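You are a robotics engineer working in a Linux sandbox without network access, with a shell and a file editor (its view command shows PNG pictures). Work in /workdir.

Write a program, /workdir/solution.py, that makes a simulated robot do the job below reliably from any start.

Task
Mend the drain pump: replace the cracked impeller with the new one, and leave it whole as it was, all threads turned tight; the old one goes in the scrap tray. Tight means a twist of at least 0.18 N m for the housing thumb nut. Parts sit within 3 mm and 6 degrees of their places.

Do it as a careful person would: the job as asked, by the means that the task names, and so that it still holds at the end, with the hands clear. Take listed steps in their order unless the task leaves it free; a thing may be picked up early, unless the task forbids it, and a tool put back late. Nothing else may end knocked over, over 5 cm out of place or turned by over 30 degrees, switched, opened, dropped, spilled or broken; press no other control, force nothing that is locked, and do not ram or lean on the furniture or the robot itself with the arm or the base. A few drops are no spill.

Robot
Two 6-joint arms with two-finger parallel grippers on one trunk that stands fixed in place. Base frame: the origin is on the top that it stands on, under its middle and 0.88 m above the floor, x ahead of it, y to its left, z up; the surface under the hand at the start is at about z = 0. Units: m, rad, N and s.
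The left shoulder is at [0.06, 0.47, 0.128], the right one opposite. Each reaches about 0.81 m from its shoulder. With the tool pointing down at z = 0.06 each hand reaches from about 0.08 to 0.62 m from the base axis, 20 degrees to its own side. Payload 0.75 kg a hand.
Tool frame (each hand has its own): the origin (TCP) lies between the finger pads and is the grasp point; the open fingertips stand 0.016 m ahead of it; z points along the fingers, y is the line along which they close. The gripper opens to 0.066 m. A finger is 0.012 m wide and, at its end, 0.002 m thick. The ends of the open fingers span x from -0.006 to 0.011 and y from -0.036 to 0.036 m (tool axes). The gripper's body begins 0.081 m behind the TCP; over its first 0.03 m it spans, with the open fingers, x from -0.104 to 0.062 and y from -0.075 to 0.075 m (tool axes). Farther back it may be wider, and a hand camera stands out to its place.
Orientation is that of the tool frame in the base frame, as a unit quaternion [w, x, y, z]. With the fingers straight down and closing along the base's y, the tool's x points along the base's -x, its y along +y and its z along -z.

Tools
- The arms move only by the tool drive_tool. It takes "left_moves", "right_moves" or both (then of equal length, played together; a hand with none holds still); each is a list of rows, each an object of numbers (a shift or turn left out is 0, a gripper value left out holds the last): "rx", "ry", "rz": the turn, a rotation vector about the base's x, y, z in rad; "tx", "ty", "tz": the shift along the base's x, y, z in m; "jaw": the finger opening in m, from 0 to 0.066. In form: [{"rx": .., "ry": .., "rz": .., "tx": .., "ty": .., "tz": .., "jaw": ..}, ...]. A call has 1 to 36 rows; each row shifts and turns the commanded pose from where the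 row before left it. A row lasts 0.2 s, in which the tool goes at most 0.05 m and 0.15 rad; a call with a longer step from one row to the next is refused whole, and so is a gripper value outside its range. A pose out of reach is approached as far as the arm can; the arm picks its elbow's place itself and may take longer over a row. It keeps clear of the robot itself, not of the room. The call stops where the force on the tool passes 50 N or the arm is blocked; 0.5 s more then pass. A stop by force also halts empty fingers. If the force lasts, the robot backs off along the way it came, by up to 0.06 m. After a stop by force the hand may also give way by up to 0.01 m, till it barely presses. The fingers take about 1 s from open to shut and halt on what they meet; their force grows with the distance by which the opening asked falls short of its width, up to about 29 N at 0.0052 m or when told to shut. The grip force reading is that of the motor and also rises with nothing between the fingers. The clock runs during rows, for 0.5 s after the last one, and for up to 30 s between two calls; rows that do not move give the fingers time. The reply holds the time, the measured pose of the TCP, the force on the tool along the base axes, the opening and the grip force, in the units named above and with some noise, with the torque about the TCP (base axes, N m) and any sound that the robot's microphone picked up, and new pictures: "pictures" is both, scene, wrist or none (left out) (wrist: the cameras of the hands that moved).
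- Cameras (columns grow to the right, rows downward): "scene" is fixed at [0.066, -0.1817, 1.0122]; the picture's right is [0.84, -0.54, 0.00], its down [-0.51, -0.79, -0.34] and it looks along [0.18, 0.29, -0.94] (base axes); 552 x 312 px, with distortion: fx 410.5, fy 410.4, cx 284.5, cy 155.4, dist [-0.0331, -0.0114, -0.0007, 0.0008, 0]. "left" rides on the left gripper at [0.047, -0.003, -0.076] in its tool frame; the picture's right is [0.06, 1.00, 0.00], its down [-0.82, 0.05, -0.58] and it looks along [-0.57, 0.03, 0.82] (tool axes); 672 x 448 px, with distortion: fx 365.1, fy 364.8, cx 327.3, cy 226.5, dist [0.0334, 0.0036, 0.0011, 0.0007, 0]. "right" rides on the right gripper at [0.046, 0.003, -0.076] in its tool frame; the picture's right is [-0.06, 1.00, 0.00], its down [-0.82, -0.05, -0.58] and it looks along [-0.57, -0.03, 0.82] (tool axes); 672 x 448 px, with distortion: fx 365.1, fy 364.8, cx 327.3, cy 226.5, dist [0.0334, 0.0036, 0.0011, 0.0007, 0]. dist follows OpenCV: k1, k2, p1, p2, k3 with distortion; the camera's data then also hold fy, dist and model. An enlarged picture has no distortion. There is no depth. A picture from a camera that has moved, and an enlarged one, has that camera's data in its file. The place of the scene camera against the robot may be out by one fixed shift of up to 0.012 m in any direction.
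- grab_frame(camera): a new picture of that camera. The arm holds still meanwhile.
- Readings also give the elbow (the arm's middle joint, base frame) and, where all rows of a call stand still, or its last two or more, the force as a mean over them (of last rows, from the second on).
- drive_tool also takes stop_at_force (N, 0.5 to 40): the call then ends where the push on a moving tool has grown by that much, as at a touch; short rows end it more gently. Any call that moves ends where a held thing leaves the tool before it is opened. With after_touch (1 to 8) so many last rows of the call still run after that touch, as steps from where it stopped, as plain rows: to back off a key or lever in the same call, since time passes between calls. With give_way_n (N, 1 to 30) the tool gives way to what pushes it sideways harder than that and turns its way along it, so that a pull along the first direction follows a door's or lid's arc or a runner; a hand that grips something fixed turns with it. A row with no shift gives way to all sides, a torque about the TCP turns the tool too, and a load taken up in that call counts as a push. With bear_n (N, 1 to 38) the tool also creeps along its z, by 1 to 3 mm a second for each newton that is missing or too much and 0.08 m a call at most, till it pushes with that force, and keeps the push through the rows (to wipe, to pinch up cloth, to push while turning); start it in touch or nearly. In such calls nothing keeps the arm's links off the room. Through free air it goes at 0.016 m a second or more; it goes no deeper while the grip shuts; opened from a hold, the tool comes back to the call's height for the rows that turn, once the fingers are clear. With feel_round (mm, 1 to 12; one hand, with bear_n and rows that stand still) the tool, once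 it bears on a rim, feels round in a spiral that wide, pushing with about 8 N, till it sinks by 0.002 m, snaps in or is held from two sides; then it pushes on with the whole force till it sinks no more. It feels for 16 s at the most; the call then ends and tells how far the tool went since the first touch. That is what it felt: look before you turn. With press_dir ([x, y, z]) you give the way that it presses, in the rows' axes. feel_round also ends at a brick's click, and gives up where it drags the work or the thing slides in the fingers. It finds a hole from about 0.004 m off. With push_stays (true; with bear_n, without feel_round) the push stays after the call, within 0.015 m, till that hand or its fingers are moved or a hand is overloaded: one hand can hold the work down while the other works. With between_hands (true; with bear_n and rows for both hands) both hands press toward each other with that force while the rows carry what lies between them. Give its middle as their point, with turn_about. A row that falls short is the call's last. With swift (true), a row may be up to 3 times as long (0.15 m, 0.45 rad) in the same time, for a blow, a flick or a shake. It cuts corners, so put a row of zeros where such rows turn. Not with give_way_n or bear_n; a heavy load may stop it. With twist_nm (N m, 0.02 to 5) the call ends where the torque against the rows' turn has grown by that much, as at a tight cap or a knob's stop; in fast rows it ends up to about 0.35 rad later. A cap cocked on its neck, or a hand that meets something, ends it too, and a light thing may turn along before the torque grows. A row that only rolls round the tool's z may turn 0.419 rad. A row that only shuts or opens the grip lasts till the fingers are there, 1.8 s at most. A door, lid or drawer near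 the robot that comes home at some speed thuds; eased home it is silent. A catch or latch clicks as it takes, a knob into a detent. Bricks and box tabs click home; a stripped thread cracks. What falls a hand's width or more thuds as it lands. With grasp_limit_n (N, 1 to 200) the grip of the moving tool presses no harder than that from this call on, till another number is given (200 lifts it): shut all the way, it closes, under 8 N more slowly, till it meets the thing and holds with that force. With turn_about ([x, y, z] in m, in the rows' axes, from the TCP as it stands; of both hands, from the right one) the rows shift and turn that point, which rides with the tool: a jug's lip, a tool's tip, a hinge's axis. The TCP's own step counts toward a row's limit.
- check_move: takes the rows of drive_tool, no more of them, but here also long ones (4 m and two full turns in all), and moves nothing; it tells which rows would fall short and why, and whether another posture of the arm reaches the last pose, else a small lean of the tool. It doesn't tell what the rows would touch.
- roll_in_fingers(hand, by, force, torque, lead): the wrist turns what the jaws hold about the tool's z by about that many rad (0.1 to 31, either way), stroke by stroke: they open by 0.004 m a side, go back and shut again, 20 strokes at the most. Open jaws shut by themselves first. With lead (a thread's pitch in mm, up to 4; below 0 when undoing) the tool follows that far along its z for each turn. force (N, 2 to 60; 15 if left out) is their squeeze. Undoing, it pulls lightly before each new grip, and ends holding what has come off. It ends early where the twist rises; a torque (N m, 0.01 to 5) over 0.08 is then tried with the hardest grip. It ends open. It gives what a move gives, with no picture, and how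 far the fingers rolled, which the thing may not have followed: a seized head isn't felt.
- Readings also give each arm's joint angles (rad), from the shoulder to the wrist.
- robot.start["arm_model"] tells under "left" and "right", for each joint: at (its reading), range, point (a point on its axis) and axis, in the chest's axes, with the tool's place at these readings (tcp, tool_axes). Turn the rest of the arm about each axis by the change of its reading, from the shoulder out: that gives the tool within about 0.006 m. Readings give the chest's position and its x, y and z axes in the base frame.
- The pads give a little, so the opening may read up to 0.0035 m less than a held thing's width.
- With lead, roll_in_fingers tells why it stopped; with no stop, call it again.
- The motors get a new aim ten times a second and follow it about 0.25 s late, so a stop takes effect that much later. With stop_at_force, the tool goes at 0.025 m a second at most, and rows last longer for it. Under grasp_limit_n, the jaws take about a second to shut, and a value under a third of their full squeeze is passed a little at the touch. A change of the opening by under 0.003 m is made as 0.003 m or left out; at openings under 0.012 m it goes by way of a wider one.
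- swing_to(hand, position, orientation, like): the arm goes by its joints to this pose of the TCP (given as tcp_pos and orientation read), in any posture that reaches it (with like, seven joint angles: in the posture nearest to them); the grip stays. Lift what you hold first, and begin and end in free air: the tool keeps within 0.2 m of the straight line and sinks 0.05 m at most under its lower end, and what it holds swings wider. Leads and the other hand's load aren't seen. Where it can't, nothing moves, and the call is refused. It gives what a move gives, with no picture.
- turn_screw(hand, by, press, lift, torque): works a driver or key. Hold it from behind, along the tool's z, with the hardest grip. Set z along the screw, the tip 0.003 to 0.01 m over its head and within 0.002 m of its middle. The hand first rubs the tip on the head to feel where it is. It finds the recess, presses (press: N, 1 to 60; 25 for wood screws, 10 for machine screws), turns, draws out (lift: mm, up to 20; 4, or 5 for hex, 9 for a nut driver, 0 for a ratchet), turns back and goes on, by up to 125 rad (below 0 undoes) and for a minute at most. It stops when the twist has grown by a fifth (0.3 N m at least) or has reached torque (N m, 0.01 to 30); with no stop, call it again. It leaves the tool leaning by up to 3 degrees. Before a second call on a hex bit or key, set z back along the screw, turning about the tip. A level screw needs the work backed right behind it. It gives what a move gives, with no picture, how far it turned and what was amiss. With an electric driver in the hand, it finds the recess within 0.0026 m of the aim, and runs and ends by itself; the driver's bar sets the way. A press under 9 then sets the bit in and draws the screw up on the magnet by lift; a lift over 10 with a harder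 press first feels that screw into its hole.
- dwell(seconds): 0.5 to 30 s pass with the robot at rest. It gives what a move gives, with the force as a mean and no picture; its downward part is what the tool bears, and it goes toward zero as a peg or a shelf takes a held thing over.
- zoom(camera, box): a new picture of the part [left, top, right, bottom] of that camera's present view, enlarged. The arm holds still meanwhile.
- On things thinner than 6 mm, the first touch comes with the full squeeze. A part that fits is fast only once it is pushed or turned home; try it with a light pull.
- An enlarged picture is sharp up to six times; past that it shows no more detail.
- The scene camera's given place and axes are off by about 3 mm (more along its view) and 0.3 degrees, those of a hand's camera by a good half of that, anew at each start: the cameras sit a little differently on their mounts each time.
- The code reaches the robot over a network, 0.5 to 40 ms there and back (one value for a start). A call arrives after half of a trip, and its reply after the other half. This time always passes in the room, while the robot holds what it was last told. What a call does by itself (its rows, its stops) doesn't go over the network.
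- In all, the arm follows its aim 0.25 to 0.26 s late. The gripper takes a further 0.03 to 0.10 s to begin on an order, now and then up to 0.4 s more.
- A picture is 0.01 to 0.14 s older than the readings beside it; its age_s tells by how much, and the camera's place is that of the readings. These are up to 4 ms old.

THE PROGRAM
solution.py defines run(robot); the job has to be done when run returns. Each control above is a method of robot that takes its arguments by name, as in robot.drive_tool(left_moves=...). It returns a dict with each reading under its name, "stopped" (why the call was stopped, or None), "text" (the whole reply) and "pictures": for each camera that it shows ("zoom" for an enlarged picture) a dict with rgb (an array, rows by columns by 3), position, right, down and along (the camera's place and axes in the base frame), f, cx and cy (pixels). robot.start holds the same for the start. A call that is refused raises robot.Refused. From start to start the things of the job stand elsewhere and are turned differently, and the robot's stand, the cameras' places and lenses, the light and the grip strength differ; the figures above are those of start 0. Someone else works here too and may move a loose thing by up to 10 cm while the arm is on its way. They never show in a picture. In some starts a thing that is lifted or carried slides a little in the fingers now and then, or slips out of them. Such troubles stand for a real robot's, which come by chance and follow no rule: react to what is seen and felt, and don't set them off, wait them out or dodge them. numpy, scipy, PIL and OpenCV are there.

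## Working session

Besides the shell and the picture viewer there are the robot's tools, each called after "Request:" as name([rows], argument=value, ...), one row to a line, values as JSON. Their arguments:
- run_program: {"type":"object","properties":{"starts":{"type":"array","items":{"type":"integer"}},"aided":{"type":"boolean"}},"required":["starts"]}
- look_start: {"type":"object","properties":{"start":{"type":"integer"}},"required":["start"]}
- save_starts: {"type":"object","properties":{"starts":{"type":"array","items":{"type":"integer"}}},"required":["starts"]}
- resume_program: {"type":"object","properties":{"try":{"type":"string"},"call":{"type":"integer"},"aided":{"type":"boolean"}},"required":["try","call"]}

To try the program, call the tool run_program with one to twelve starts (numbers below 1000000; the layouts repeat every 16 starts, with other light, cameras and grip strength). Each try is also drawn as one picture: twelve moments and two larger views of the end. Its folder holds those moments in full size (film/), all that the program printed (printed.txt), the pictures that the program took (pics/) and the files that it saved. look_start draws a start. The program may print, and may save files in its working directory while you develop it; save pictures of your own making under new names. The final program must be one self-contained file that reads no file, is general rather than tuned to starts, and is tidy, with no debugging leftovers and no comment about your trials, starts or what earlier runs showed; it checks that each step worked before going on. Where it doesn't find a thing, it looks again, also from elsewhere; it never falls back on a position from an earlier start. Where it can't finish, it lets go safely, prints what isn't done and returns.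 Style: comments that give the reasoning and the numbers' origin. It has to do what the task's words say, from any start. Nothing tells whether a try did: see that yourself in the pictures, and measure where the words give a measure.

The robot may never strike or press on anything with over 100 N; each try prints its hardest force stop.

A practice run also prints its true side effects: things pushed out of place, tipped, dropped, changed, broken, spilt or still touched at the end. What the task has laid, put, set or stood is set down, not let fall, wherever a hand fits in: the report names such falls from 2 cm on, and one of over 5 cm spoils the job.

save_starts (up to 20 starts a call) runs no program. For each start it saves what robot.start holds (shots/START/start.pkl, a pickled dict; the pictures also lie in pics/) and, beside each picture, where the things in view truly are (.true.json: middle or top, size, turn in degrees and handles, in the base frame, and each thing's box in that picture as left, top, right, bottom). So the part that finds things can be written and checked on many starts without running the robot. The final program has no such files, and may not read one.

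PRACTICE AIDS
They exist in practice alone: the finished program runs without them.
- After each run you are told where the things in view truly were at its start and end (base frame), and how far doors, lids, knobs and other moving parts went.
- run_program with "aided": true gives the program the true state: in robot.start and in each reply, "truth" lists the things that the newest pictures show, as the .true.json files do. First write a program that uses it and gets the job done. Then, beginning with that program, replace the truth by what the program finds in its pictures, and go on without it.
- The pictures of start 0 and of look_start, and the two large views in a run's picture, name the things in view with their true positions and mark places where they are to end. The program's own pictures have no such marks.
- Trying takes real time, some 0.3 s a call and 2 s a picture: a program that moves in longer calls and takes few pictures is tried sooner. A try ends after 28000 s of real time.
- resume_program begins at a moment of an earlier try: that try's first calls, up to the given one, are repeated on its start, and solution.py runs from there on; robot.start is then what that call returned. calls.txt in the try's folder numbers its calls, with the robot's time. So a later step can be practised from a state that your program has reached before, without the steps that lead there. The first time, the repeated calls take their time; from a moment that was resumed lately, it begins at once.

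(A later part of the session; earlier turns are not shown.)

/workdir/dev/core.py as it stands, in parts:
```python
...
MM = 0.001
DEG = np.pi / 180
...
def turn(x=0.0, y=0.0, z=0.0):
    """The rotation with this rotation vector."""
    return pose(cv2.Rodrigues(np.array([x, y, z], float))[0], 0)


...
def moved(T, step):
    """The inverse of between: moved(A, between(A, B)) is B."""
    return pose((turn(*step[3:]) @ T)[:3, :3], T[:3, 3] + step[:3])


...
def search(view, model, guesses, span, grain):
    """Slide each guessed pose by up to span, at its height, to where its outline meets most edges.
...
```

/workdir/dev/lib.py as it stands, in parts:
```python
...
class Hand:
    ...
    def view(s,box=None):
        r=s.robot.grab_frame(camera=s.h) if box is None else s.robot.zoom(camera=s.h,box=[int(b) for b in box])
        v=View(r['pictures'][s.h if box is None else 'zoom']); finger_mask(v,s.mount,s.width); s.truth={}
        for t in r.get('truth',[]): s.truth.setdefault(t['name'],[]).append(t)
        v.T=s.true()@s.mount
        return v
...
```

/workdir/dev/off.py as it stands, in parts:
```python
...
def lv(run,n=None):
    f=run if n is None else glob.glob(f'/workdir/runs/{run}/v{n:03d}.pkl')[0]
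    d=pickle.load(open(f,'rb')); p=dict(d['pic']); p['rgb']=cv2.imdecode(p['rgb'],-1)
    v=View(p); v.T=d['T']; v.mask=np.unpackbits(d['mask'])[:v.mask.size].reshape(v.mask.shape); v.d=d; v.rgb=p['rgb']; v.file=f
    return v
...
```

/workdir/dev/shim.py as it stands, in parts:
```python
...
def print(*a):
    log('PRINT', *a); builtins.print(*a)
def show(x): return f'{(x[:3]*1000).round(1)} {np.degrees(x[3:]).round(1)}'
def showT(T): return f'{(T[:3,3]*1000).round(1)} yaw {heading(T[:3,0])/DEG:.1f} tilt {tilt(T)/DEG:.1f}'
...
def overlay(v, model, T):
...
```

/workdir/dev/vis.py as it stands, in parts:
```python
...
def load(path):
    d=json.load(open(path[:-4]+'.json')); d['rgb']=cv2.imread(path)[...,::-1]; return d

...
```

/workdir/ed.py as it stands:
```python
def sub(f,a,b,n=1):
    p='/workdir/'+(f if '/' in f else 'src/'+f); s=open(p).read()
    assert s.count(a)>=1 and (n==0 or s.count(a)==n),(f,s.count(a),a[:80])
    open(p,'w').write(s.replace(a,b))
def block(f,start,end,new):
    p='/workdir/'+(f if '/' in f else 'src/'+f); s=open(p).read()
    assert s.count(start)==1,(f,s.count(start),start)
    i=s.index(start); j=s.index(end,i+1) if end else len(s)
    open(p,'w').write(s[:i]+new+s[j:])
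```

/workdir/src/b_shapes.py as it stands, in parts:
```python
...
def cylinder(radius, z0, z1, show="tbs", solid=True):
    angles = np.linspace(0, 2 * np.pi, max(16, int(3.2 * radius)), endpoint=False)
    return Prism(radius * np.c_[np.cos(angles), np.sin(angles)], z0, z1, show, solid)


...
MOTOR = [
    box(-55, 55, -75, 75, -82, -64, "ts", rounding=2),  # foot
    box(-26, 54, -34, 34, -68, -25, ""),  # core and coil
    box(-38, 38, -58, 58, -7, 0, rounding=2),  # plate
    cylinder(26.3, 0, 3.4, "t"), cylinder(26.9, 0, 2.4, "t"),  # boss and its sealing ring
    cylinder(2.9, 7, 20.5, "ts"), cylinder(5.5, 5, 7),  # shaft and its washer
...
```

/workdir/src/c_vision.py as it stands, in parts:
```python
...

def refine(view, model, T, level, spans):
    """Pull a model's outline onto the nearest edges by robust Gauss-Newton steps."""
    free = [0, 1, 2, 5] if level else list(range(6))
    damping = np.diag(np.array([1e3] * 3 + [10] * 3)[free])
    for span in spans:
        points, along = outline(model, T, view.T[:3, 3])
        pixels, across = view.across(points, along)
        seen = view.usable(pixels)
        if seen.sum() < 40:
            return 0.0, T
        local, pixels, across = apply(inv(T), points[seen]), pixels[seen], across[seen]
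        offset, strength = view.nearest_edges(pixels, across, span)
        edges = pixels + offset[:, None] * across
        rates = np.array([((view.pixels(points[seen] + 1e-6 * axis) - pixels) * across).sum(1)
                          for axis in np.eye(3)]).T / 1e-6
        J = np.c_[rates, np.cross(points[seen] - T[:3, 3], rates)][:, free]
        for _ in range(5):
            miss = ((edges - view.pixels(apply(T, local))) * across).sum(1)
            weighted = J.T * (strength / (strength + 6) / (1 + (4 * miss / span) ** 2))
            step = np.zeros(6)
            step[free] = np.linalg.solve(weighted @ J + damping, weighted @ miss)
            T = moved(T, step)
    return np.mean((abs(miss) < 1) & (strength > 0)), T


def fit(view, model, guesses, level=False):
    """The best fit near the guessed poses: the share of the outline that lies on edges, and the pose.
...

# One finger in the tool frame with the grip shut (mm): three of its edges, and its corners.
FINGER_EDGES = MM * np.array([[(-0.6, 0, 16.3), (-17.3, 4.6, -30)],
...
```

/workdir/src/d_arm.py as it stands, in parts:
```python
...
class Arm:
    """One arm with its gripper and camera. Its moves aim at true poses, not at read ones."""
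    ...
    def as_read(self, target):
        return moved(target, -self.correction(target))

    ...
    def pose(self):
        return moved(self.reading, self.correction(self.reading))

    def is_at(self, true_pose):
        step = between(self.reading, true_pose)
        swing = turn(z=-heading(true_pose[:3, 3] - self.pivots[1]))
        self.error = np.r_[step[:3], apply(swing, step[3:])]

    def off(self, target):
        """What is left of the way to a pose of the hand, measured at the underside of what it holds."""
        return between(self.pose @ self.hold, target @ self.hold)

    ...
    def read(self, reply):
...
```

```bash
cd /workdir && cat src/f_job.py
```

```text
# ------------------------------------------------------------------------------------------ job

# Points all over the lower side of a hand, in the tool frame: half open fingers, camera and body.
HAND = np.vstack([
    *(np.linspace(finger[0], finger[3:], 8).reshape(-1, 3) for hull in FINGER_HULLS
      for finger in on_fingers(hull, 0.04)),
    *on_fingers(FINGER_HULLS[1], 0.04),
    *(np.mgrid[x0:x1:20, -y:y + 1:25, z:z + 1].reshape(3, -1).T * MM
      for x0, x1, y, z in ((30, 71, 25, -66), (-100, 61, 75, -81)))])
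TIGHT = 0.32  # N m: well over the 0.18 asked for, and under the 0.45 at which the fingers slip


class Repair(Bench):
    """The steps of the job. Each checks its result, and raises Setback if it has to be done again."""

    # Choosing how to hold a part

    def effort(self, arm, part, hand):
        """How awkward a pose of the hand is: far out, turned far, or close to other things."""
        room = min(min(prism.heights(apply(inv(thing.pose) @ hand, HAND)).max(1).min()
                       for prism in (MOTOR if thing is self.pump else thing.model) if prism.solid)
                   for thing in (self.pump, self.tray, *self.parts) if thing is not part and not thing.fitted
                   or thing is self.housing is not part)
        outward = heading(hand[:3, 3] - arm.pivots[1])
        return (10 * max(arm.stretch(hand) - 0.48, 0) + 0.2 * abs(wrapped(heading(-hand[:, 0]) - outward))
                + 100 * max(0.02 - room, 0))

    def plan(self, part, goals):
        """The best arm to take a part to one of these poses, with the hand's pose at either end."""
        def best_hand(arm, lean, places):
            hands = []
            for T in places:
                if self.on_pump(part, T):
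                    hand = self.pump_hand(arm, part, T, lean)
                    hands.append((10 * max(arm.stretch(hand) - 0.48, 0), hand, T))
                else:
                    spread = 180 if part.period < np.pi else 0
                    for yaw in range(-spread, spread + 1, 20):
                        hand = T @ hand_at((0, 0, part.tips), (part.facing or 0) + yaw * DEG, lean)
                        hands.append((self.effort(arm, part, hand), hand, T))
            return next((entry for entry in sorted(hands, key=lambda entry: entry[0])
                         if arm.reaches(entry[1]) and arm.reaches(shift(z=0.04) @ entry[1])),
                        (np.inf, None, None))

        plans = []
        for arm, lean in itertools.product(self.arms, np.array([0, -15, 15, -30, 30]) * DEG):
            (cost, grasp, _), (more, hand, goal) = (best_hand(arm, lean, p) for p in ([part.pose], goals))
            plans.append((cost + more + 2 * abs(lean), arm, grasp, hand, goal))
        cost, *plan = min(plans, key=lambda entry: entry[0])
        if cost == np.inf:
            raise GiveUp(f"no hand can carry the {part.name} from where it is")
        return plan

    def on_pump(self, part, T):
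        """Whether a part at this pose is on its pin, high or low."""
        local = inv(self.pump.pose @ part.seat) @ T
        return norm(local[:2, 3]) < 5 * MM and abs(local[2, 3]) < 20 * MM

    def pump_hand(self, arm, part, T, lean=0.0):
        facing = -arm.side * 90 * DEG if part.facing is None else part.facing
        return hand_at(T[:3, 3] + part.tips * UP, heading(self.pump.pose[:, 0]) + facing, lean)

    def free_spots(self, part):
        """Poses at which a part can be put aside, with bare, even bench all round it."""
        side = -1 if part is self.nuts[1] else 1
        best = apply(self.pump.pose, (0.06, side * 0.24, 0))
        for count, _ in enumerate(self.look_round(best)):
            room = cv2.distanceTransform(np.pad(self.bare, 1).astype(np.uint8), cv2.DIST_L2, 5)[1:-1, 1:-1] * CELL
            for thing in (self.pump, self.tray, *self.parts):
                room = np.minimum(room, norm(CELLS - thing.pose[:2, 3], axis=2) - thing.radius)
            spare = room - part.radius
            merit = np.minimum(spare, 0.04) - 0.3 * norm(CELLS - best[:2], axis=2)
            spots = []
            for spot in CELLS[spare > 5 * MM][np.argsort(-merit[spare > 5 * MM])]:
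                if len(spots) < 3 and all(norm(spot - other) > 0.05 for other in spots):
                    spots.append(spot)
            if count > 0 and spots:
                return [pose(self.pump.pose[:3, :3], (*spot, self.board)) for spot in spots]
        raise GiveUp(f"there is no room to put the {part.name} aside")

    # Handling

    def track(self, arm, part):
        """Where a loose part is now. It is taken to stand level unless it clearly does not."""
        if not any(self.recognise(arm, part, [part.pose], span) for span in (8 * MM, 40 * MM)):
            part.lost = True
            raise Setback(f"the {part.name} is not where it was")
        return part.pose

    def approach(self, arm, part, grasp):
        """Bring the open fingers round a part, steering by sight."""
        lever = grasp[:3, 3] - apply(part.pose, part.tips * UP)

        def aim(back):
            if part.fitted:
                self.sight_pump(arm)
            else:
                self.track(arm, part)
            return pose(grasp[:3, :3], apply(part.pose, part.tips * UP) + lever) @ shift(z=-back)

        self.travel(arm, grasp @ shift(z=-0.04), part.width + 18 * MM)
        arm.steer(lambda: aim(0.025), 3 * MM)
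        arm.steer(lambda: aim(0), MM)

    def sight_held(self, arm):
        """Measure how the part sits in the fingers."""
        part = arm.held
        if not self.recognise(arm, part, [arm.pose @ arm.hold], 4 * MM):
            raise Setback(f"the {part.name} is not clearly seen in the fingers")
        arm.hold = inv(arm.pose) @ part.pose

    def pick_up(self, part, goals):
        if part.lost:
            self.find(part, part.pose[:3, 3])
        arm, grasp, hand, goal = self.plan(part, goals)
        self.approach(arm, part, grasp)
        arm.grip(part)
        if not arm.pull(30 * MM if part.model is IMPELLER else 10 * MM):
            arm.release()
            raise Setback(f"the {part.name} does not come off")
        part.fitted = False
        return arm, hand, goal

    def set_down(self, arm, hand):
        """Set the held part down by touch: it may meet the tray's floor, the board or the table."""
        self.travel(arm, shift(z=20 * MM) @ hand)
        if not arm.lower(shift(z=-30 * MM) @ hand):
            raise Setback(f"the {arm.held.name} meets no ground")
        arm.release()
        arm.go(arm.pose @ shift(z=-0.05))

    def put_aside(self, part):
        arm, hand, _ = self.pick_up(part, self.free_spots(part))
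        self.set_down(arm, hand)
        self.track(arm, part)

    def scrap(self, part):
        self.find(self.tray, self.tray.pose[:3, 3])
        arm, hand, _ = self.pick_up(part, [upright(self.tray.pose) @ shift(z=4 * MM)])
        self.set_down(arm, hand)
        self.track(arm, part)

    def put_on(self, part):
        """Lower a part over its pin, or pins, until it rests."""
        seat = self.pump.pose @ part.seat
        arm, hand, _ = self.pick_up(part, [seat])
        pin = (SHAFT_TOP if part is self.new else STUD_TOP) - part.seat[2, 3]
        self.sight_held(arm)
        yaw = heading((inv(seat) @ hand @ arm.hold)[:, 0])
        seat = seat @ turn(z=yaw - wrapped(yaw, part.period))

        def over(height, x=0.0, y=0.0):
            return shift(x, y, height) @ seat @ inv(arm.hold)

        def aim(*place):
            self.sight_pump(arm, level=part is self.housing)
            return over(*place)

        if part is self.housing:
            self.travel(arm, over(0.045, -0.03, 0.1))
            self.sight_pump(arm)
        self.travel(arm, over(pin + 25 * MM))
        arm.steer(lambda: aim(pin + 15 * MM), 3 * MM)
        self.sight_held(arm)
        for x, y in [(0, 0)] * 2 + [(r * np.cos(a), r * np.sin(a)) for r, n in ((1.1 * MM, 6), (2.2 * MM, 10))
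                                    for a in np.arange(n) * 2 * np.pi / n]:
            arm.steer(lambda: aim(pin + 3 * MM, x, y), 0.4 * MM)
            arm.lower(over(pin - 4 * MM, x, y), WRIST_AND_LIFT)
            self.sight_held(arm)
            off = arm.off(aim(pin))
            log('## entered?', show(off), truth(part.name[-7:]))
            if off[2] > 2 * MM:
                break
            arm.go(over(pin + 4 * MM), touching=True)
        else:
            raise Setback(f"the {part.name} does not go on")
        arm.sounds = ""
        arm.lower(over(-4 * MM))
        if part is self.new:
            for depth in np.arange(8, 40, 4) * MM:
                if "snap" in arm.sounds or arm.push > 38:
                    break
                arm.go(over(-depth), touching=True)
        arm.release()
        part.fitted, part.pose = True, upright(part.pose)
        arm.go(arm.pose @ shift(z=-0.03))
        gap = self.gap(arm, part)
        if gap > (7.5 * MM if part in self.nuts else 1.5 * MM):
            raise Setback(f"the {part.name} stands {gap / MM:.1f} mm over its seat")

    def gap(self, arm, part):
        """Measure how high a part on the pump stands over its seat."""
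        self.sight_pump(arm)
        if part is self.housing:
            part.fitted = False
            self.sight_pump(arm, level=True)
            part.fitted = True
        seat = self.pump.pose @ part.seat
        if not self.recognise(arm, part, [pose(part.pose[:3, :3], (*seat[:2, 3], part.pose[2, 3]))], 4 * MM):
            raise Setback(f"the {part.name} is not seen on the pump")
        gap = part.pose[2, 3] - seat[2, 3]
        part.pose = upright(pose(part.pose[:3, :3], seat[:3, 3] + gap * UP))
        return gap

    # Turning the nuts

    def reach_nut(self, nut):
        """Bring the fingers of the nearer hand round a nut on its stud."""
        arm = min(self.arms, key=lambda arm: arm.stretch(self.pump_hand(arm, nut, nut.pose))
                  - 0.06 * arm.side * np.sign(nut.seat[1, 3]))
        self.approach(arm, nut, self.pump_hand(arm, nut, nut.pose))
        return arm

    def strokes(self, arm, nut, way, jaw, count):
        """Turn a nut by some strokes of the wrist; way is 1 to undo it, -1 to do it up."""
        def aim():
            self.sight_pump(arm)
            return self.pump.pose @ hand_at((0, nut.seat[1, 3], 15.5 * MM), nut.facing) @ shift(x=MM)

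        arm.steer(aim, MM)
        rows, middle = arm.slack(), arm.command[5]
        swing = 21 * DEG * way * np.sign(arm.axes[5, 2])
        for _ in range(count):
            rows += arm.roll_to(middle - swing) + [{"jaw": jaw}] + arm.roll_to(middle + swing)
            rows += [{}, {"jaw": nut.width + 8 * MM}]
        arm.drive(rows + arm.roll_to(middle))

    def unscrew(self, nut):
        arm = self.reach_nut(nut)
        gaps = [self.gap(arm, nut)]
        while len(gaps) < 3 or gaps[-1] - gaps[-3] > 0.5 * MM:
            self.strokes(arm, nut, 1, 19 * MM, 8)
            gaps.append(self.gap(arm, nut))
        if gaps[-1] < 4.5 * MM:
            raise Setback(f"the {nut.name} does not come loose")

    def tighten(self, nut):
        arm = self.reach_nut(nut)
        for _ in range(20):
            gap = self.gap(arm, nut)
            if gap < 0.9 * MM:
                break
            self.strokes(arm, nut, -1, 22.2 * MM, int(np.clip((gap / MM - 0.5) * 8, 1, 8)))
        else:
            raise Setback(f"the {nut.name} does not run down its thread")
        way = -np.sign(arm.axes[5, 2])
        middle = arm.command[5]
        for _ in range(14):
            arm.drive(arm.roll_to(middle - way * 20 * DEG) + [{"jaw": 19 * MM}])
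            out = []
            for angle in range(-15, 21, 5):
                arm.drive(arm.roll_to(middle + way * angle * DEG) + [{}, {}, {}])
                out.append((round(float(arm.twist), 2), round(float(way * (arm.command[5] - arm.q[5]) / DEG), 1)))
            print(out)
            arm.drive(arm.slack() + [{"jaw": nut.width + 8 * MM}])
            if out[-1][0] > 0.4:
                break
        arm.drive(arm.roll_to(middle))
        self.gap(arm, nut)
```

```bash
cd /workdir && cat build.py go.py ed.py dev/shim.py dev/t_all.py dev/off.py mont.py; ls dev
```

```text
import sys,glob
s='\n'.join(open(f).read() for f in sorted(glob.glob('/workdir/src/*.py'))).rstrip()+'\n'
open('/workdir/dev/core.py','w').write(s)
if len(sys.argv)>1: s+=open('/workdir/dev/shim.py').read()+open(sys.argv[1]).read()
open('/workdir/solution.py','w').write(s)
compile(s,'solution.py','exec'); print(len(s.splitlines()),'lines')
# usage: go.py run_dir step  -> builds solution.py to resume at that checkpoint
import sys,re,subprocess
s=open('/workdir/dev/t_all.py').read()
if len(sys.argv)>1:
    run,step=sys.argv[1:3]
    n=re.findall(r'\[(\d+) \d+\] ## CHECKPOINT %s '%step,open(f'/workdir/runs/{run}/log.txt').read())[0]
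    s=s.replace('STATE=None; FROM=0',f'STATE="/workdir/runs/{run}/state_{n}.pkl"; FROM={step}'); print('call',n)
open('/tmp/t_run.py','w').write(s); subprocess.run(['python3','/workdir/build.py','/tmp/t_run.py'])
def sub(f,a,b,n=1):
    p='/workdir/'+(f if '/' in f else 'src/'+f); s=open(p).read()
    assert s.count(a)>=1 and (n==0 or s.count(a)==n),(f,s.count(a),a[:80])
    open(p,'w').write(s.replace(a,b))
def block(f,start,end,new):
    p='/workdir/'+(f if '/' in f else 'src/'+f); s=open(p).read()
    assert s.count(start)==1,(f,s.count(start),start)
    i=s.index(start); j=s.index(end,i+1) if end else len(s)
    open(p,'w').write(s[:i]+new+s[j:])

# ======== DEV SHIM ========
import pickle, time, builtins, traceback, functools
np.set_printoptions(suppress=True, linewidth=220, precision=4)
_S = dict(n=0, t=0, truth={}, calls=0, robot=None)
def log(*a):
    with open('log.txt', 'a') as f: builtins.print(f"[{_S['calls']} {_S['t']:.0f}]", *a, file=f)
def print(*a):
    log('PRINT', *a); builtins.print(*a)
def show(x): return f'{(x[:3]*1000).round(1)} {np.degrees(x[3:]).round(1)}'
def showT(T): return f'{(T[:3,3]*1000).round(1)} yaw {heading(T[:3,0])/DEG:.1f} tilt {tilt(T)/DEG:.1f}'
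class _Robot:
    def __init__(s, r): s.r = r; s.start = r.start; s.Refused = r.Refused; s.note(r.start)
    def note(s, r):
        _S['t'] = r.get('time', _S['t'])
        h = ' '.join(l for l in r['text'].splitlines() if l.startswith('heard'))
        if h: log('##', h)
        if r.get('stopped'): log('## STOPPED', r['stopped'])
        if r.get('truth'):
            _S['truth'] = [t for t in r['truth'] if any(k in t['name'] for k in ('impeller', 'nut', 'p housing', 'motor', 'scrap tray'))]
    def __getattr__(s, k):
        f = getattr(s.r, k)
        def g(**kw):
            r = f(**kw); _S['calls'] += 1; s.note(r); return r
        return g
_vi = View.__init__
def _view_init(s, p):
    _vi(s, p); s.pic = p; s.truth = _S['truth']; _S['n'] += 1; s.n = _S['n']
View.__init__ = _view_init
def save_view(v, **extra):
    pic = dict(v.pic); pic['rgb'] = cv2.imencode('.png', np.ascontiguousarray(pic['rgb']))[1]
    pickle.dump(dict(pic=pic, T=v.T, mask=np.packbits(v.mask), truth=v.truth, **extra), open(f'v{v.n:03d}.pkl', 'wb'))
def overlay(v, model, T):
    im = np.clip((v.image / 16) ** 2 - 4, 0, 255).astype(np.uint8)[..., ::-1].copy()
    im[v.mask == 0] = im[v.mask == 0] * 0.7 + np.array([40, 0, 0])
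    if T is not None:
        px, ac = v.across(*outline(model, T, v.T[:3, 3])); ok = v.usable(px)
        if ok.sum():
            off, st = v.nearest_edges(px[ok], ac[ok], 2)
            for p, o, g in zip(px[ok], off, st):
                cv2.circle(im, tuple((p * 16).astype(int).tolist()), 14, (0, 255, 0) if abs(o) < 1 and g > 0 else (0, 0, 255), -1, cv2.LINE_AA, 4)
    return im
_fit = fit
def fit(view, model, guesses, level=False):
    t = time.process_time(); sc, T = _fit(view, model, guesses, level)
    name = {id(NUT): 'nut', id(HOUSING): 'housing', id(IMPELLER): 'imp', id(TRAY): 'tray'}.get(id(model), 'pump')
    log(f'  fit v{view.n:03d} {name} {sc:.2f}', showT(T), 'level' * level, f'{time.process_time()-t:.1f}s')
    save_view(view, name=name, fitT=T, guesses=guesses, score=sc, fitted=[p.fitted for p in _S['job'].parts])
    cv2.imwrite(f'v{view.n:03d}.jpg', overlay(view, model, T))
    return sc, T
def _wrap(cls, name, after=None, before=None):
    f = getattr(cls, name, None)
    if f is None: return
    @functools.wraps(f)
    def g(s, *a, **k):
        pre = before(s, *a, **k) if before else None
        r = f(s, *a, **k)
        if after: after(s, r, pre, *a, **k)
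        return r
    setattr(cls, name, g)
_wrap(Arm, 'go', before=lambda s, target, *a, **k: s.off(target),
      after=lambda s, r, pre, target, joints=None, *a, **k: log('   go', s.name[0], joints or '', show(pre), '->', show(s.off(target)), 'F', s.push, 'w', s.opening, _S.pop('heard','')))
_wrap(Arm, 'is_at', after=lambda s, *a: log('   err', s.name[0], show(s.error)))
_wrap(Arm, 'look', after=lambda s, v, *a, **k: save_view(v))
def truth(*keys): return [(t['name'], t['centre'], t['yaw'], t['tilt']) for t in _S['truth'] if any(k in t['name'] for k in keys)]
def checkpoint(job, tag):
    for a in job.arms: a.robot = None
    pickle.dump((job.__dict__, _S['calls'], _S['n']), open(f'state_{_S["calls"]}.pkl', 'wb')) if False else None
    st = dict(calls=_S['calls'], n=_S['n'], busy=job.busy.name,
              job={k: v for k, v in job.__dict__.items() if isinstance(v, (float, int, np.ndarray))},
              parts={p.name: {k: v for k, v in p.__dict__.items() if k in ('pose', 'fitted', 'lost')} for p in job.parts + [job.pump, job.tray]},
              arms={a.name: {k: (v.name if k == 'held' and v else v) for k, v in a.__dict__.items() if k not in ('robot', 'lens')} for a in job.arms},
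              lens={a.name: a.lens.pic for a in job.arms})
    pickle.dump(st, open(f'state_{_S["calls"]}.pkl', 'wb'))
    for a in job.arms: a.robot = _S['robot']
    log('## CHECKPOINT', tag)
def begin(robot, cls, state=None):
    _S['robot'] = robot = _Robot(robot)
    if state is None:
        _S['job'] = job = cls(robot); return job
    st = pickle.load(open(state, 'rb'))
    def init(s, robot, name):
        s.__dict__.update(st['arms'][name]); s.robot = robot; s.lens = View(st['lens'][name])
    Arm.__init__ = init
    _S['job'] = job = cls(robot); job.__dict__.update(st['job']); job.busy = getattr(job, st['busy'])
    for p in job.parts + [job.pump, job.tray]:
        p.__dict__.update(st['parts'][p.name])
        for a in job.arms:
            if isinstance(a.held, str) and a.held == p.name: a.held = p
    _S.update(calls=st['calls'], n=st['n'])
    return job
_wrap(Repair, 'gap', after=lambda s, r, pre, arm, part: log('## gap', part.name, round(r/MM, 2), truth(part.name[-7:])))
_wrap(Repair, 'plan', after=lambda s, r, pre, part, *a: log('## plan', part.name, r[0].name, *[f'{(T[:3,3]*1000).round()} yaw {heading(-T[:,0])/DEG:.0f} lean {180-tilt(T)/DEG:.0f} |' for T in r[1:3]]))
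_wrap(Repair, 'sight_held', after=lambda s, r, pre, arm: log('## hold', arm.held.name, showT(DOWN@arm.hold)))
_wrap(Arm, 'lower', after=lambda s, r, pre, target, *a, **k: log('## lower', r, show(s.off(target)), s.push))
_wrap(Arm, 'grip', after=lambda s, r, pre, part: log('## grip', part.name, s.opening))
STATE=None; FROM=0
def run(robot):
    job = begin(robot, Repair, STATE)
    try:
        if not STATE:
            job.find_pump(); log('## pump', showT(job.pump.pose), truth('motor'))
            job.find(job.tray, job.pump.pose[:2,3]+(0,-.2)); log('## tray', showT(job.tray.pose), truth('tray'))
            job.find(job.new, job.pump.pose[:2,3]+(.05,.15)); log('## new', showT(job.new.pose), truth('new'))
        a,b=job.nuts
        steps=[(job.unscrew,a),(job.put_aside,a),(job.unscrew,b),(job.put_aside,b),(job.put_aside,job.housing),(job.scrap,job.old),(job.put_on,job.new),(job.put_on,job.housing),(job.put_on,a),(job.tighten,a),(job.put_on,b),(job.tighten,b)]
        for i,(f,p) in enumerate(steps):
            if i>=FROM:
                checkpoint(job,f'{i} {f.__name__} {p.name}')
                for k in range(3):
                    try: f(p); break
                    except Setback as e:
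                        log('## SETBACK',e)
                        if job.busy.held or k==2: raise
        job.withdraw(job.busy)
    except Exception: log(traceback.format_exc())
import sys; sys.path.insert(0,'/workdir/dev')
exec(open('/workdir/dev/core.py').read())
import pickle,glob,time,re
_src=open('/workdir/dev/shim.py').read()
exec(_src[_src.index('def overlay'):_src.index('_fit = fit')]); exec(_src[_src.index('def show('):_src.index('class _Robot')])
np.set_printoptions(suppress=True,linewidth=200,precision=3)
def lv(run,n=None):
    f=run if n is None else glob.glob(f'/workdir/runs/{run}/v{n:03d}.pkl')[0]
    d=pickle.load(open(f,'rb')); p=dict(d['pic']); p['rgb']=cv2.imdecode(p['rgb'],-1)
    v=View(p); v.T=d['T']; v.mask=np.unpackbits(d['mask'])[:v.mask.size].reshape(v.mask.shape); v.d=d; v.rgb=p['rgb']; v.file=f
    return v
def views(pat,name,lo=0):
    for f in sorted(glob.glob(f'/workdir/runs/{pat}/v*.pkl')):
        d=pickle.load(open(f,'rb'))
        if d.get('name')==name and d['score']>lo: yield lv(f)
def tune(vs,make,x0,steps,rounds=2):
    x=list(x0); Ts=[v.d['fitT'] for v in vs]
    def ev(x):
        m=make(*x); r=[refine(v,m(v) if callable(m) else m,T,False,(4,3,2,2)) for v,T in zip(vs,Ts)]; return np.mean([a for a,_ in r]),[T for _,T in r]
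    best,Ts=ev(x); print('start',best)
    for _ in range(rounds):
        for i,s in enumerate(steps):
            for d in (s,-s):
                while s:
                    y=list(x); y[i]=round(y[i]+d,3); sc,T=ev(y)
                    if sc<=best+1e-4: break
                    x,best,Ts=y,sc,T
        print(x,best)
    return x,Ts
import sys,cv2,numpy as np,os
# usage: mont.py out cols scale [flip] files...
out,cols,sc=sys.argv[1],int(sys.argv[2]),float(sys.argv[3]); fs=sys.argv[4:]
flip=fs[0]=='flip'
if flip: fs=fs[1:]
ims=[]
for f in fs:
    i=cv2.imread(f)
    if flip: i=i[::-1,::-1].copy()
    i=cv2.resize(i,None,fx=sc,fy=sc,interpolation=cv2.INTER_AREA if sc<1 else cv2.INTER_CUBIC)
    cv2.putText(i,os.path.basename(f)[:-4],(3,14),0,0.45,(0,255,255),1)
    ims.append(i)
H=max(i.shape[0] for i in ims);W=max(i.shape[1] for i in ims)
rows=(len(ims)+cols-1)//cols
o=np.zeros((rows*H,cols*W,3),np.uint8)
for k,i in enumerate(ims): o[k//cols*H:k//cols*H+i.shape[0],k%cols*W:k%cols*W+i.shape[1]]=i
cv2.imwrite(out,o)
__pycache__
arm.py
core.py
fing.pkl
fing.py
fing2.py
fing3.py
fit0.py
idp.py
lay.py
lib.py
log.txt
nutfit.py
off.py
par.pkl
pf.py
reach.py
shim.py
t_all.py
t_survey.py
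top.py
trayfit.py
vis.py
```

```bash
cd /workdir && ls runs | tail -12; grep -n "CHECKPOINT 7" -A60 runs/023_start2/log.txt | cut -c1-200 | head -90
```

```text
020_start3
020_start7
020_start9
021_start1
021_start10
021_start2
021_start7
022_start1
022_start10
022_start2
022_start7
023_start2
1:[421 797] ## CHECKPOINT 7 put_on housing
2-[421 797] ## plan housing left [388. 325.  51.] yaw -1 lean 0 | [235.  87. 145.] yaw 18 lean 0 |
3-[422 799]    go l  [ 0.   0.  37.4] [0. 0. 0.] -> [-0.3  0.1 -0.2] [ 0.1  0.  -0.3] F -3.1 w 0.0234 
4-[423 802]    go l  [153.7 225.2  -0.2] [14.8 14.9 77.5] -> [-0.  -1.1  2.1] [0.3 0.1 0. ] F -3.0 w 0.0486 
5-[424 804]    go l  [  -0.    -1.1 -101.7] [0.3 0.1 0. ] -> [-0.   0.2  1.7] [-0.  -0.2  0.3] F 3.3 w 0.0486 
6-[425 804]   fit v166 housing 0.88 [385.7 326.8  -4.3] yaw -19.0 tilt 1.1  0.1s
7-[426 806]    go l  [ -0.1   1.8 -10.3] [-0.  -0.2  0.3] -> [0.2 0.2 0.3] [ 0.1  0.  -0.1] F 1.7 w 0.0486 
8-[427 806]   fit v167 housing 0.85 [385.4 326.5  -4.5] yaw -19.0 tilt 1.2  0.1s
9-[428 806]   fit v168 housing 0.87 [385.6 326.4  -4.4] yaw -19.0 tilt 1.2  0.1s
10-[429 808]    go l  [  0.   -0.2 -24.8] [ 0.1  0.  -0.1] -> [ 1.1 -0.3  0. ] [ 0.2 -0.2  0.2] F 2.9 w 0.0486 
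11-[430 808]   fit v169 housing 0.83 [385.  326.5  -4.5] yaw -18.9 tilt 1.1  0.1s
12-[431 810] ## grip housing 0.0304
13-[432 811]    go l  [0. 0. 6.] [0. 0. 0.] -> [ 0.9 -0.5  3.1] [-0.1 -0.2 -0. ] F -4.1 w 0.0304 
14-[433 812]    go l  [ 0.9 -0.5  9.1] [-0.1 -0.2 -0. ] -> [ 0.6 -0.6  1.3] [-0.  -0.2 -0.1] F -4.5 w 0.0304 
15-[434 814]    go l  [ 0.6 -0.6  7.3] [-0.  -0.2 -0.1] -> [ 0.4 -1.1  1.9] [-0.2 -0.1 -0.2] F -3.0 w 0.0304 
16-[435 815]    go l  [ 0.4 -1.1  7.9] [-0.2 -0.1 -0.2] -> [-0.6 -0.8  1.4] [-0.2 -0.1  0.2] F -3.6 w 0.0304 
17-[436 815]   fit v170 housing 0.86 [385.5 327.6  18.1] yaw -18.9 tilt 1.2  0.1s
18-[436 815] ## hold housing [ -1.5   0.8 -58.2] yaw -16.9 tilt 1.5
19-[437 817]    go l  [ 0.  0. 50.] [0. 0. 0.] -> [-1.2 -0.6  0.8] [-0.1  0.  -0.3] F -4.5 w 0.0304 
20-[438 819]    go l  [ 0.   0.  69.3] [0. 0. 0.] -> [-0.3  0.5 -1.3] [-0.  -0.1 -0. ] F -3.7 w 0.0304 
21-[439 822]    go l  [-184.5 -141.7   -6.1] [-1.   0.6 19. ] -> [ 0.  -2.2  1.5] [ 0.  -0.  -0.2] F -2.9 w 0.0304 
22-[440 822]   fit v171 pump 0.81 [234.1  85.3  87.6] yaw -0.4 tilt 1.8  0.1s
23-[440 822]    err l [-3.4 -1.6  3.9] [ 3.1 -1.  -2.2]
24-[441 824]    go l  [  33.4 -101.2   -3.7] [-1.8  0.3 -1. ] -> [-0.6  0.5  2.7] [-0.4  0.2 -0.5] F -3.1 w 0.0304 
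25-[442 824]   fit v172 pump 0.61 [231.2  85.8  90.1] yaw -0.3 tilt 0.0 level 0.1s
26-[442 824]    err l [-2.1 -1.4  0.6] [ 3.1 -1.  -1.4]
27-[443 826]    go l [1, 3, 4, 5] [-1.9  0.3 -3.9] [-0.4  0.2 -1.3] -> [-0.6  0.9  0.9] [-0.9 -0.4 -0.4] F -0.7 w 0.0304 
28-[444 826]   fit v173 pump 0.63 [232.7  86.5  86. ] yaw 0.6 tilt 0.0 level 0.1s
29-[444 826]    err l [-2.3 -1.8  1.4] [ 3.1 -0.9 -1.6]
30-[445 826]   fit v174 housing 0.92 [232.8  84.6 118.8] yaw 0.7 tilt 1.0  0.1s
31-[445 826] ## hold housing [ -1.6   0.8 -58. ] yaw -16.9 tilt 1.4
32-[446 826]   fit v175 pump 0.60 [232.5  86.   86.9] yaw 0.4 tilt 0.0 level 0.1s
33-[446 826]    err l [-2.3 -1.9  1.4] [ 3.2 -0.9 -1.6]
34-[447 828]    go l  [ -0.2   1.3 -12. ] [-0.9 -0.4 -0.3] -> [ 0.8 -0.5  0. ] [-0.  -0.  -0.1] F 1.6 w 0.0304 
35-[448 828]   fit v176 pump 0.61 [232.2  85.7  86.4] yaw 0.6 tilt 0.0 level 0.1s
36-[448 828]    err l [-2.1 -1.7  1.8] [ 3.2 -0.9 -1.7]
37-[449 829]    go l [3, 4, 5] [ 0.5 -0.7 -0.4] [-0.1 -0.   0. ] -> [ 0.5 -0.7 -0.4] [-0.1 -0.   0. ] F 2.6 w 0.0304 
38-[450 829]   fit v177 pump 0.66 [232.3  85.9  87.1] yaw 0.4 tilt 0.0 level 0.1s
39-[450 829]    err l [-1.9 -1.6  1.6] [ 3.2 -0.9 -1.7]
40-[451 830]    go l [3, 4, 5] [ 0.4 -0.8 -0.1] [-0.1 -0.  -0. ] -> [ 0.4 -0.8 -0.1] [-0.1 -0.  -0. ] F -0.3 w 0.0304 
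41-[452 830]   fit v178 pump 0.63 [232.5  86.4  86.7] yaw 0.5 tilt 0.0 level 0.1s
42-[452 830]    err l [-1.9 -2.   1.7] [ 3.2 -0.9 -1.7]
43-[453 832]    go l [3, 4, 5] [ 0.4 -0.5 -0.3] [-0.1 -0.   0. ] -> [ 0.4 -0.4 -0.3] [-0.1 -0.   0. ] F 0.9 w 0.0304 
44-[454 832]   fit v179 pump 0.68 [232.5  85.9  86.8] yaw 0.5 tilt 0.0 level 0.1s
45-[454 832]    err l [-1.9 -1.9  1.7] [ 3.2 -0.8 -1.7]
46-[455 833]    go l [3, 4, 5] [ 0.4 -0.4 -0.3] [-0.1 -0.   0. ] -> [ 0.2 -0.4 -0.4] [-0.1  0.1  0. ] F 1.7 w 0.0304 
47-[456 833]   fit v180 pump 0.67 [232.7  86.   86.7] yaw 0.5 tilt 0.0 level 0.1s
48-[456 833]    err l [-2.1 -1.9  1.8] [ 3.2 -0.8 -1.8]
49-[457 834]    go l [3, 4, 5] [ 0.4 -0.4 -0.5] [-0.2  0.1  0.1] -> [ 0.2 -0.1 -0.9] [-0.2  0.1  0.1] F -2.1 w 0.0304 
50-[458 834]   fit v181 pump 0.60 [232.5  86.   86.6] yaw 0.5 tilt 0.0 level 0.1s
51-[458 834]    err l [-2.1 -2.   2. ] [ 3.2 -0.8 -1.8]
52-[459 836]    go l [1, 3, 4, 5] [ 0.3 -0.1 -3. ] [-0.2  0.1  0.1] -> [-1.7  2.1 -3.1] [ 0.3  0.5 -0.4] F 2.9 w 0.0304 
53-[460 837]    go l [1, 3, 4, 5] [-1.7  2.1 -5. ] [ 0.3  0.5 -0.4] -> [-1.6  2.2 -5. ] [ 0.3  0.5 -0.1] F 4.2 w 0.0304 
54-[461 838]    go l [1, 3, 4, 5] [-1.6  2.2 -7. ] [ 0.3  0.5 -0.1] -> [-1.5  3.3 -6.4] [0.2 0.4 0.1] F 7.6 w 0.0304 
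55-[461 838] ## lower True [-1.5  3.3 -7.6] [0.2 0.4 0.1] 7.6
56-[462 838]   fit v182 housing 0.91 [234.5  83.1 107.4] yaw 0.7 tilt 1.0  0.1s
57-[462 838] ## hold housing [ -1.    1.1 -58. ] yaw -16.7 tilt 2.2
58-[463 838]   fit v183 pump 0.66 [232.3  85.4  87.4] yaw 0.3 tilt 0.0 level 0.1s
59-[463 838]    err l [-1.9 -1.4  1.4] [ 3.2 -0.8 -1.6]
60-[463 838] ## entered? [-2.2  2.3 -3.1] [-0.3  1.  -0.4] [('pump housing', [0.214, 0.079, 0.137], -92.0, 1), ('housing thumb nut', [0.294, 0.372, 0.001], -28.0, 0), ('housing thumb nut', [0.313, -0.
61-[464 840]    go l  [-2.2  2.3  0.9] [-0.3  1.  -0.4] -> [-0.1  2.1 -0.7] [0.3 0.2 0.1] F 1.0 w 0.0304 
```

View /workdir/start0/pics/000_scene.png

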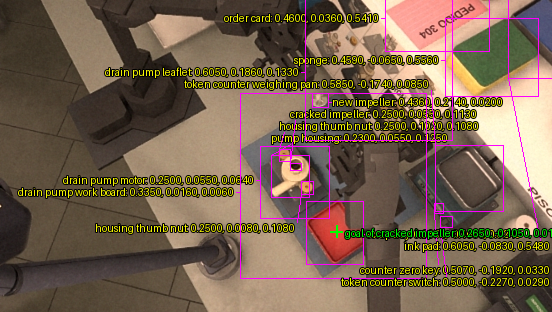

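```bash
cd /workdir && python3 - <<'E'
exec(open('dev/off.py').read())
for n in (171,173,179):
    v=lv('023_start2',n); cv2.imwrite(f'/tmp/r{n}.png',v.rgb[...,::-1])
E
python3 mont.py /tmp/m.png 2 1 /tmp/r171.png /tmp/r173.png /tmp/r179.png runs/023_start2/v179.jpg
```

```text
(no output)
```

View /tmp/m.png

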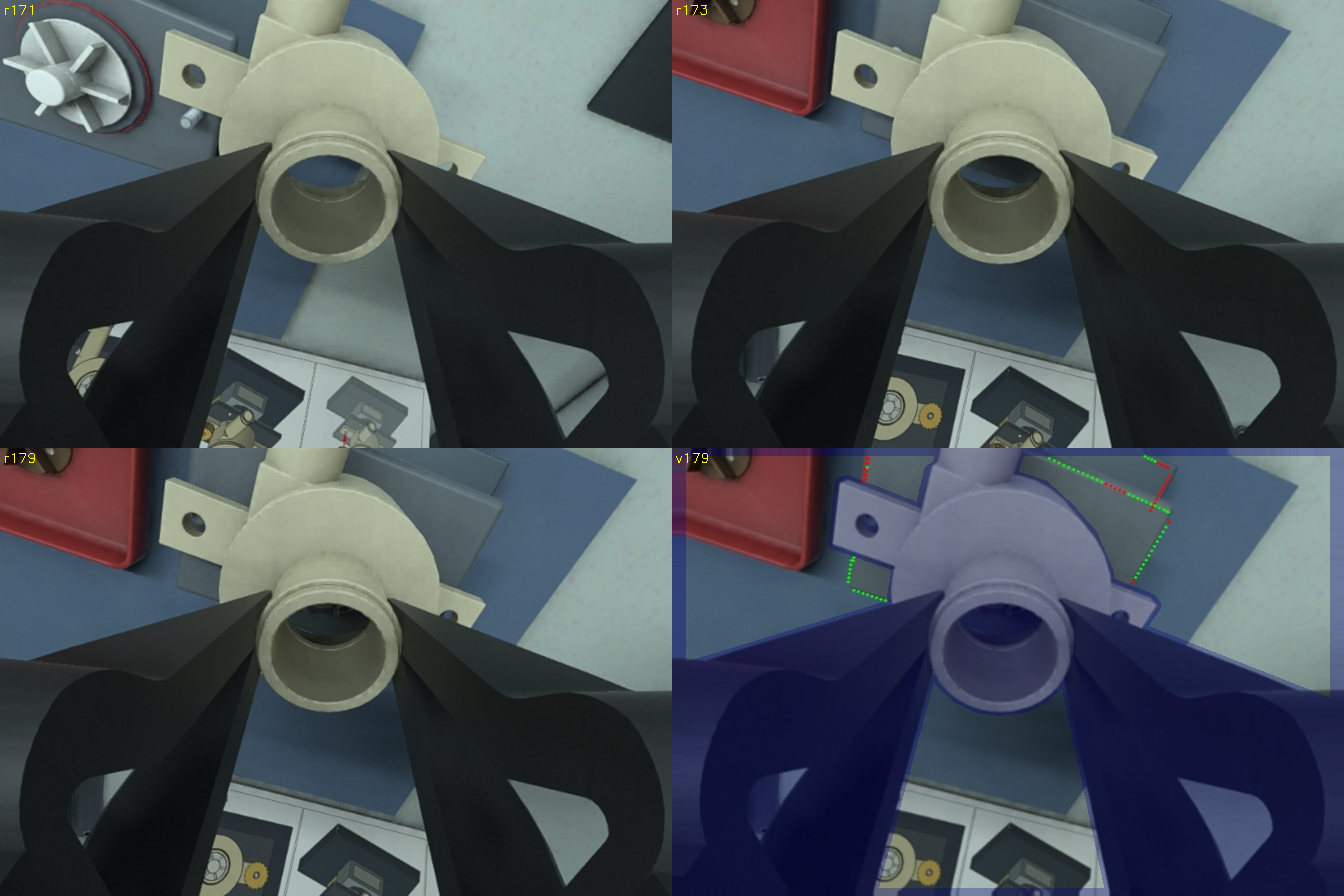

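```bash
cd /workdir && for s in 2 10; do echo "== $s"; grep -E "CHECKPOINT|err |go |fit .* pump" runs/022_start$s/log.txt | awk '/CHECKPOINT 4/{p=1} p' | python3 -c "
import sys,re
last=''
for l in sys.stdin:
    if 'CHECK' in l: print(l.strip())
    elif ' go ' in l: last+=' '+re.search(r'go (.*?\]) \[[^\]]*\] ->',l).group(1).replace('  ',' ')
    elif 'fit' in l: sc=l.split()[3]+' '+l.split()[5]
    else: print(sc,l.split('err')[1].strip(),'|',last[-60:]); last=''
" | head -70; done
```

```text
== 2
[285 639] ## CHECKPOINT 4 put_aside housing
v132 0.85 l [ 1.4  0.7 -0.2] [ 1.1 -1.9 -3.2] | 90.9 -50.  39.1] l [119.8  1.1 -0.6] l [ -67.2 -245.6 -89.5]
v133 0.86 l [ 1.   0.4 -0.5] [ 1.1 -1.9 -3.1] |  l [ -1.6 -2. -15.7]
v134 0.85 l [ 1.   0.4 -0.5] [ 1.1 -1.8 -3.1] | 
v135 0.86 l [ 1.3  0.2 -0.7] [ 1.  -2.  -3.3] |  l [ 0.8  0.4 -24.1]
[324 688] ## CHECKPOINT 5 scrap cracked impeller
v139 0.80 l [ 0.4 -1.9  1.4] [ 2.1 -1.3 -3.3] | .5 -261.4 -39. ] l [ -42.8 -281.6 -43.1] l [ 0.5 -2.1 -29.3]
v140 0.78 l [ 0.4 -1.7 -0.2] [ 1.7 -1.9 -2.9] |  l [ 1.4 -2.4 -15. ]
v141 0.81 l [ 0.4 -1.8 -0.4] [ 1.8 -1.9 -2.9] | 
v142 0.78 l [-0.3  0.3  1.3] [ 2.1 -2.2 -2.9] |  l [ 1.8 -8.1 -21.4]
v143 0.72 l [-1.2 -0.2 -1. ] [ 3.9 -4.  -2.9] |  l [1, 3, 4, 5] [ 0.1 -2.1 -1.6]
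v144 0.78 l [-0.3  0.6 -0.5] [ 2.6 -3.3 -2.6] |  l [0.3 0.5 2.6]
[361 738] ## CHECKPOINT 6 put_on new impeller
v151 0.80 l [0.5 2.4 0.4] [ 1.3 -3.5 -2.6] | 50.] l [ 0.  0. 83.4] l [-97.2  1.2  8.9] l [ 1.  0.5 -33.6]
v152 0.82 l [0.6 0.6 1.6] [ 1.9 -2.  -2.9] |  l [ 1.7 -2.5 -15.5]
v153 0.82 l [0.6 0.4 1.6] [ 1.8 -1.7 -3.1] |  l [1, 3, 4, 5] [ 1.5 1.6 -3.1]
v154 0.84 l [0.6 0.4 1.9] [ 2.  -1.9 -3. ] |  l [1.2 0.5 0.9]
v155 0.81 l [0.4 0.2 1.8] [ 2.  -1.9 -3. ] |  l [1, 3, 4, 5] [-0.2 -0.8 -2.3]
v157 0.82 l [0.4 0.3 1.8] [ 2. -2. -3.] | 
v158 0.82 l [0.4 0.3 1.7] [ 2.2 -1.5 -3.2] |  l [-0.9 1.2 -9.5]
v159 0.84 l [0.4 0.3 1.8] [ 2.2 -1.6 -3.1] |  l [3, 4, 5] [-0.8 0.8 -0.4]
v160 0.83 l [ 0.2 -0.1  1.8] [ 2.2 -1.5 -3.1] |  l [3, 4, 5] [-0.7 0.8 -0.2]
v161 0.83 l [0.  0.  1.8] [ 2.2 -1.6 -3.1] |  l [3, 4, 5] [-0.1 1. -0.2]
v162 0.84 l [0.1 0.1 1.6] [ 2.1 -1.7 -3.2] |  l [3, 4, 5] [ 1.4 -0.3 0.1]
v163 0.85 l [ 0.3 -0.1  1.7] [ 2.2 -1.5 -3.2] |  l [3, 4, 5] [ 0.3 -1.  0.3]
v164 0.79 l [0.3 1.3 1.7] [ 2.  -2.5 -3. ] | ] l [ -0.6  1. -13.7] l [ -0.8  1.1 -17.5] l [-0.8 9.4 28.5]
[421 797] ## CHECKPOINT 7 put_on housing
v171 0.84 l [ 1.  -2.9 14.5] [ 1.6  2.8 -1.6] | 8.3] l [ 0. 0. 50.] l [ 0.  0. 61.4] l [-149.5 -140.8  -2. ]
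== 10
[252 589] ## CHECKPOINT 4 put_aside housing
v119 0.83 l [-1.2 -0.3 -0.4] [ 4.3  1.6 -2.9] | .3 -49.5 39.2] l [ -50.1 -130.  -0.5] l [ 93.3 -147.8 -83.9]
v120 0.78 l [-1.2 -0.1 -0.4] [ 4.1  1.5 -3. ] |  l [ 1.  0.7 -13.5]
v121 0.82 l [-1.2 -0.1 -0.4] [ 4.1  1.5 -3. ] | 
v122 0.82 l [-1.5  0.4 -0.4] [ 4.1  1.6 -3.4] |  l [ -0.1 -0.4 -25. ]
[295 644] ## CHECKPOINT 5 scrap cracked impeller
v126 0.91 r [-11.8  -5.1   5.6] [ 4.6 -1.8 -0.8] | 39.9 259.6  38.5] r [ 90.4 159.3 -74. ] r [ -1.9  0.3 -30.6]
v127 0.88 r [-12.   -4.7   6.2] [ 4.4 -1.5 -1.1] |  r [ -1.5  6. -14.1]
v128 0.90 r [-12.   -4.4   6.3] [ 4.3 -1.4 -1.2] | 
v129 0.86 r [-10.5  -4.6   6.5] [ 5.2 -1.3 -1.3] |  r [ 0.3  6.2 -25.9]
v130 0.92 r [-10.6  -4.4   7.1] [ 4.8 -1.2 -1.4] |  r [3, 4, 5] [-2.2 1.  0.9]
[329 688] ## CHECKPOINT 6 put_on new impeller
```

```bash
cd /workdir && python3 - <<'E'
from ed import *
sub('c_vision.py','''def refine(view, model, T, level, spans):
    """Pull a model's outline onto the nearest edges by robust Gauss-Newton steps."""
    free = [0, 1, 2, 5] if level else list(range(6))''','''def refine(view, model, T, flat, spans):
    """Pull a model's outline onto the nearest edges by robust Gauss-Newton steps."""
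    free = [0, 1, 5] if flat else list(range(6))''')
block('c_vision.py','def fit(view','# One finger','''def fit(view, model, guesses, flat=False):
    """The best fit near the guessed poses: the share of the outline that lies on edges, and the pose.

    With flat, height and tilt stay as guessed.
    """
    fits = [refine(view, model, T, flat, (8, 6, 4, 3, 2, 2)) for T in guesses]
    for a, b, c in () if flat else ((1, 1, 1), (-1, -1, 1), (1, -1, -1), (-1, 1, -1)):
        # An outline can catch on a neighbouring edge, so shake it by 1% in depth and 1.5 degrees.
        T = max(fits, key=lambda entry: entry[0])[1]
        shake = np.r_[0.01 * c * (T[:3, 3] - view.T[:3, 3]), 0.02 * a, 0.02 * b, 0]
        fits.append(refine(view, model, moved(T, shake), flat, (6, 4, 3, 2, 2)))
    return max(fits, key=lambda entry: entry[0])


''')
E
python3 build.py dev/t_all.py; cat > /tmp/a.py <<'E'
exec(open('/workdir/dev/off.py').read())
st=pickle.load(open('/workdir/runs/022_start2/state_421.pkl','rb'))
arm=Arm.__new__(Arm); arm.__dict__.update(st['arms']['left']); P=st['parts']['pump']['pose']
print(showT(P))
log=open('/workdir/runs/023_start2/log.txt').read().splitlines()
errs={};cur=arm.error
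for l in log:
    m=re.search(r'fit v(\d+)',l)
    if m: errs[int(m[1])]=cur
    if ' err l' in l:
        x=np.array([float(a) for a in re.findall(r'-?\d+\.\d*',l.split('err')[1])]); cur=np.r_[x[:3]*MM,x[3:]*DEG]
model=MOTOR+[cylinder(21.6,7,28,'')]
for n in (172,173,175,176,177,179,181,183):
    v=lv('023_start2',n); arm.error=errs[n]; arm.reading=arm.as_read(v.T@inv(arm.mount))
    arm.error=np.r_[np.array([1.3,.2,-.7])*MM,np.array([1,-2,-3.3])*DEG]; v.T=arm.pose@arm.mount
    g=[P@turn(z=y*DEG) for y in range(-3,4)]
    g=[T for _,T in search(v,model,g,6*MM,0.5*MM)[:2]]
    sc,T=fit(v,model,[P]+g,True); arm.is_at(P@inv(T)@arm.pose); print(n,round(sc,2),show(arm.error))
    cv2.imwrite(f'/tmp/o{n}.png',overlay(v,model,T)[:200,130:540])
E
python3 /tmp/a.py; python3 mont.py /tmp/m.png 1 3 /tmp/o173.png /tmp/o179.png
```

```text
1267 lines
[232.5  86.   86.8] yaw 0.5 tilt 0.0
172 0.75 [ 1.8  1.3 -0.7] [ 1.  -2.  -3.2]
173 0.74 [ 1.8  1.2 -0.7] [ 1.  -2.  -2.9]
175 0.74 [ 1.8  1.5 -0.7] [ 1. -2. -3.]
176 0.77 [ 2.2  1.8 -0.7] [ 1. -2. -3.]
177 0.77 [ 2.1  1.6 -0.7] [ 1.  -2.  -2.9]
179 0.77 [ 2.2  1.6 -0.7] [ 1.  -2.  -2.9]
181 0.7 [ 2.   1.5 -0.7] [ 1. -2. -3.]
183 0.72 [ 2.   1.7 -0.7] [ 1. -2. -3.]
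```

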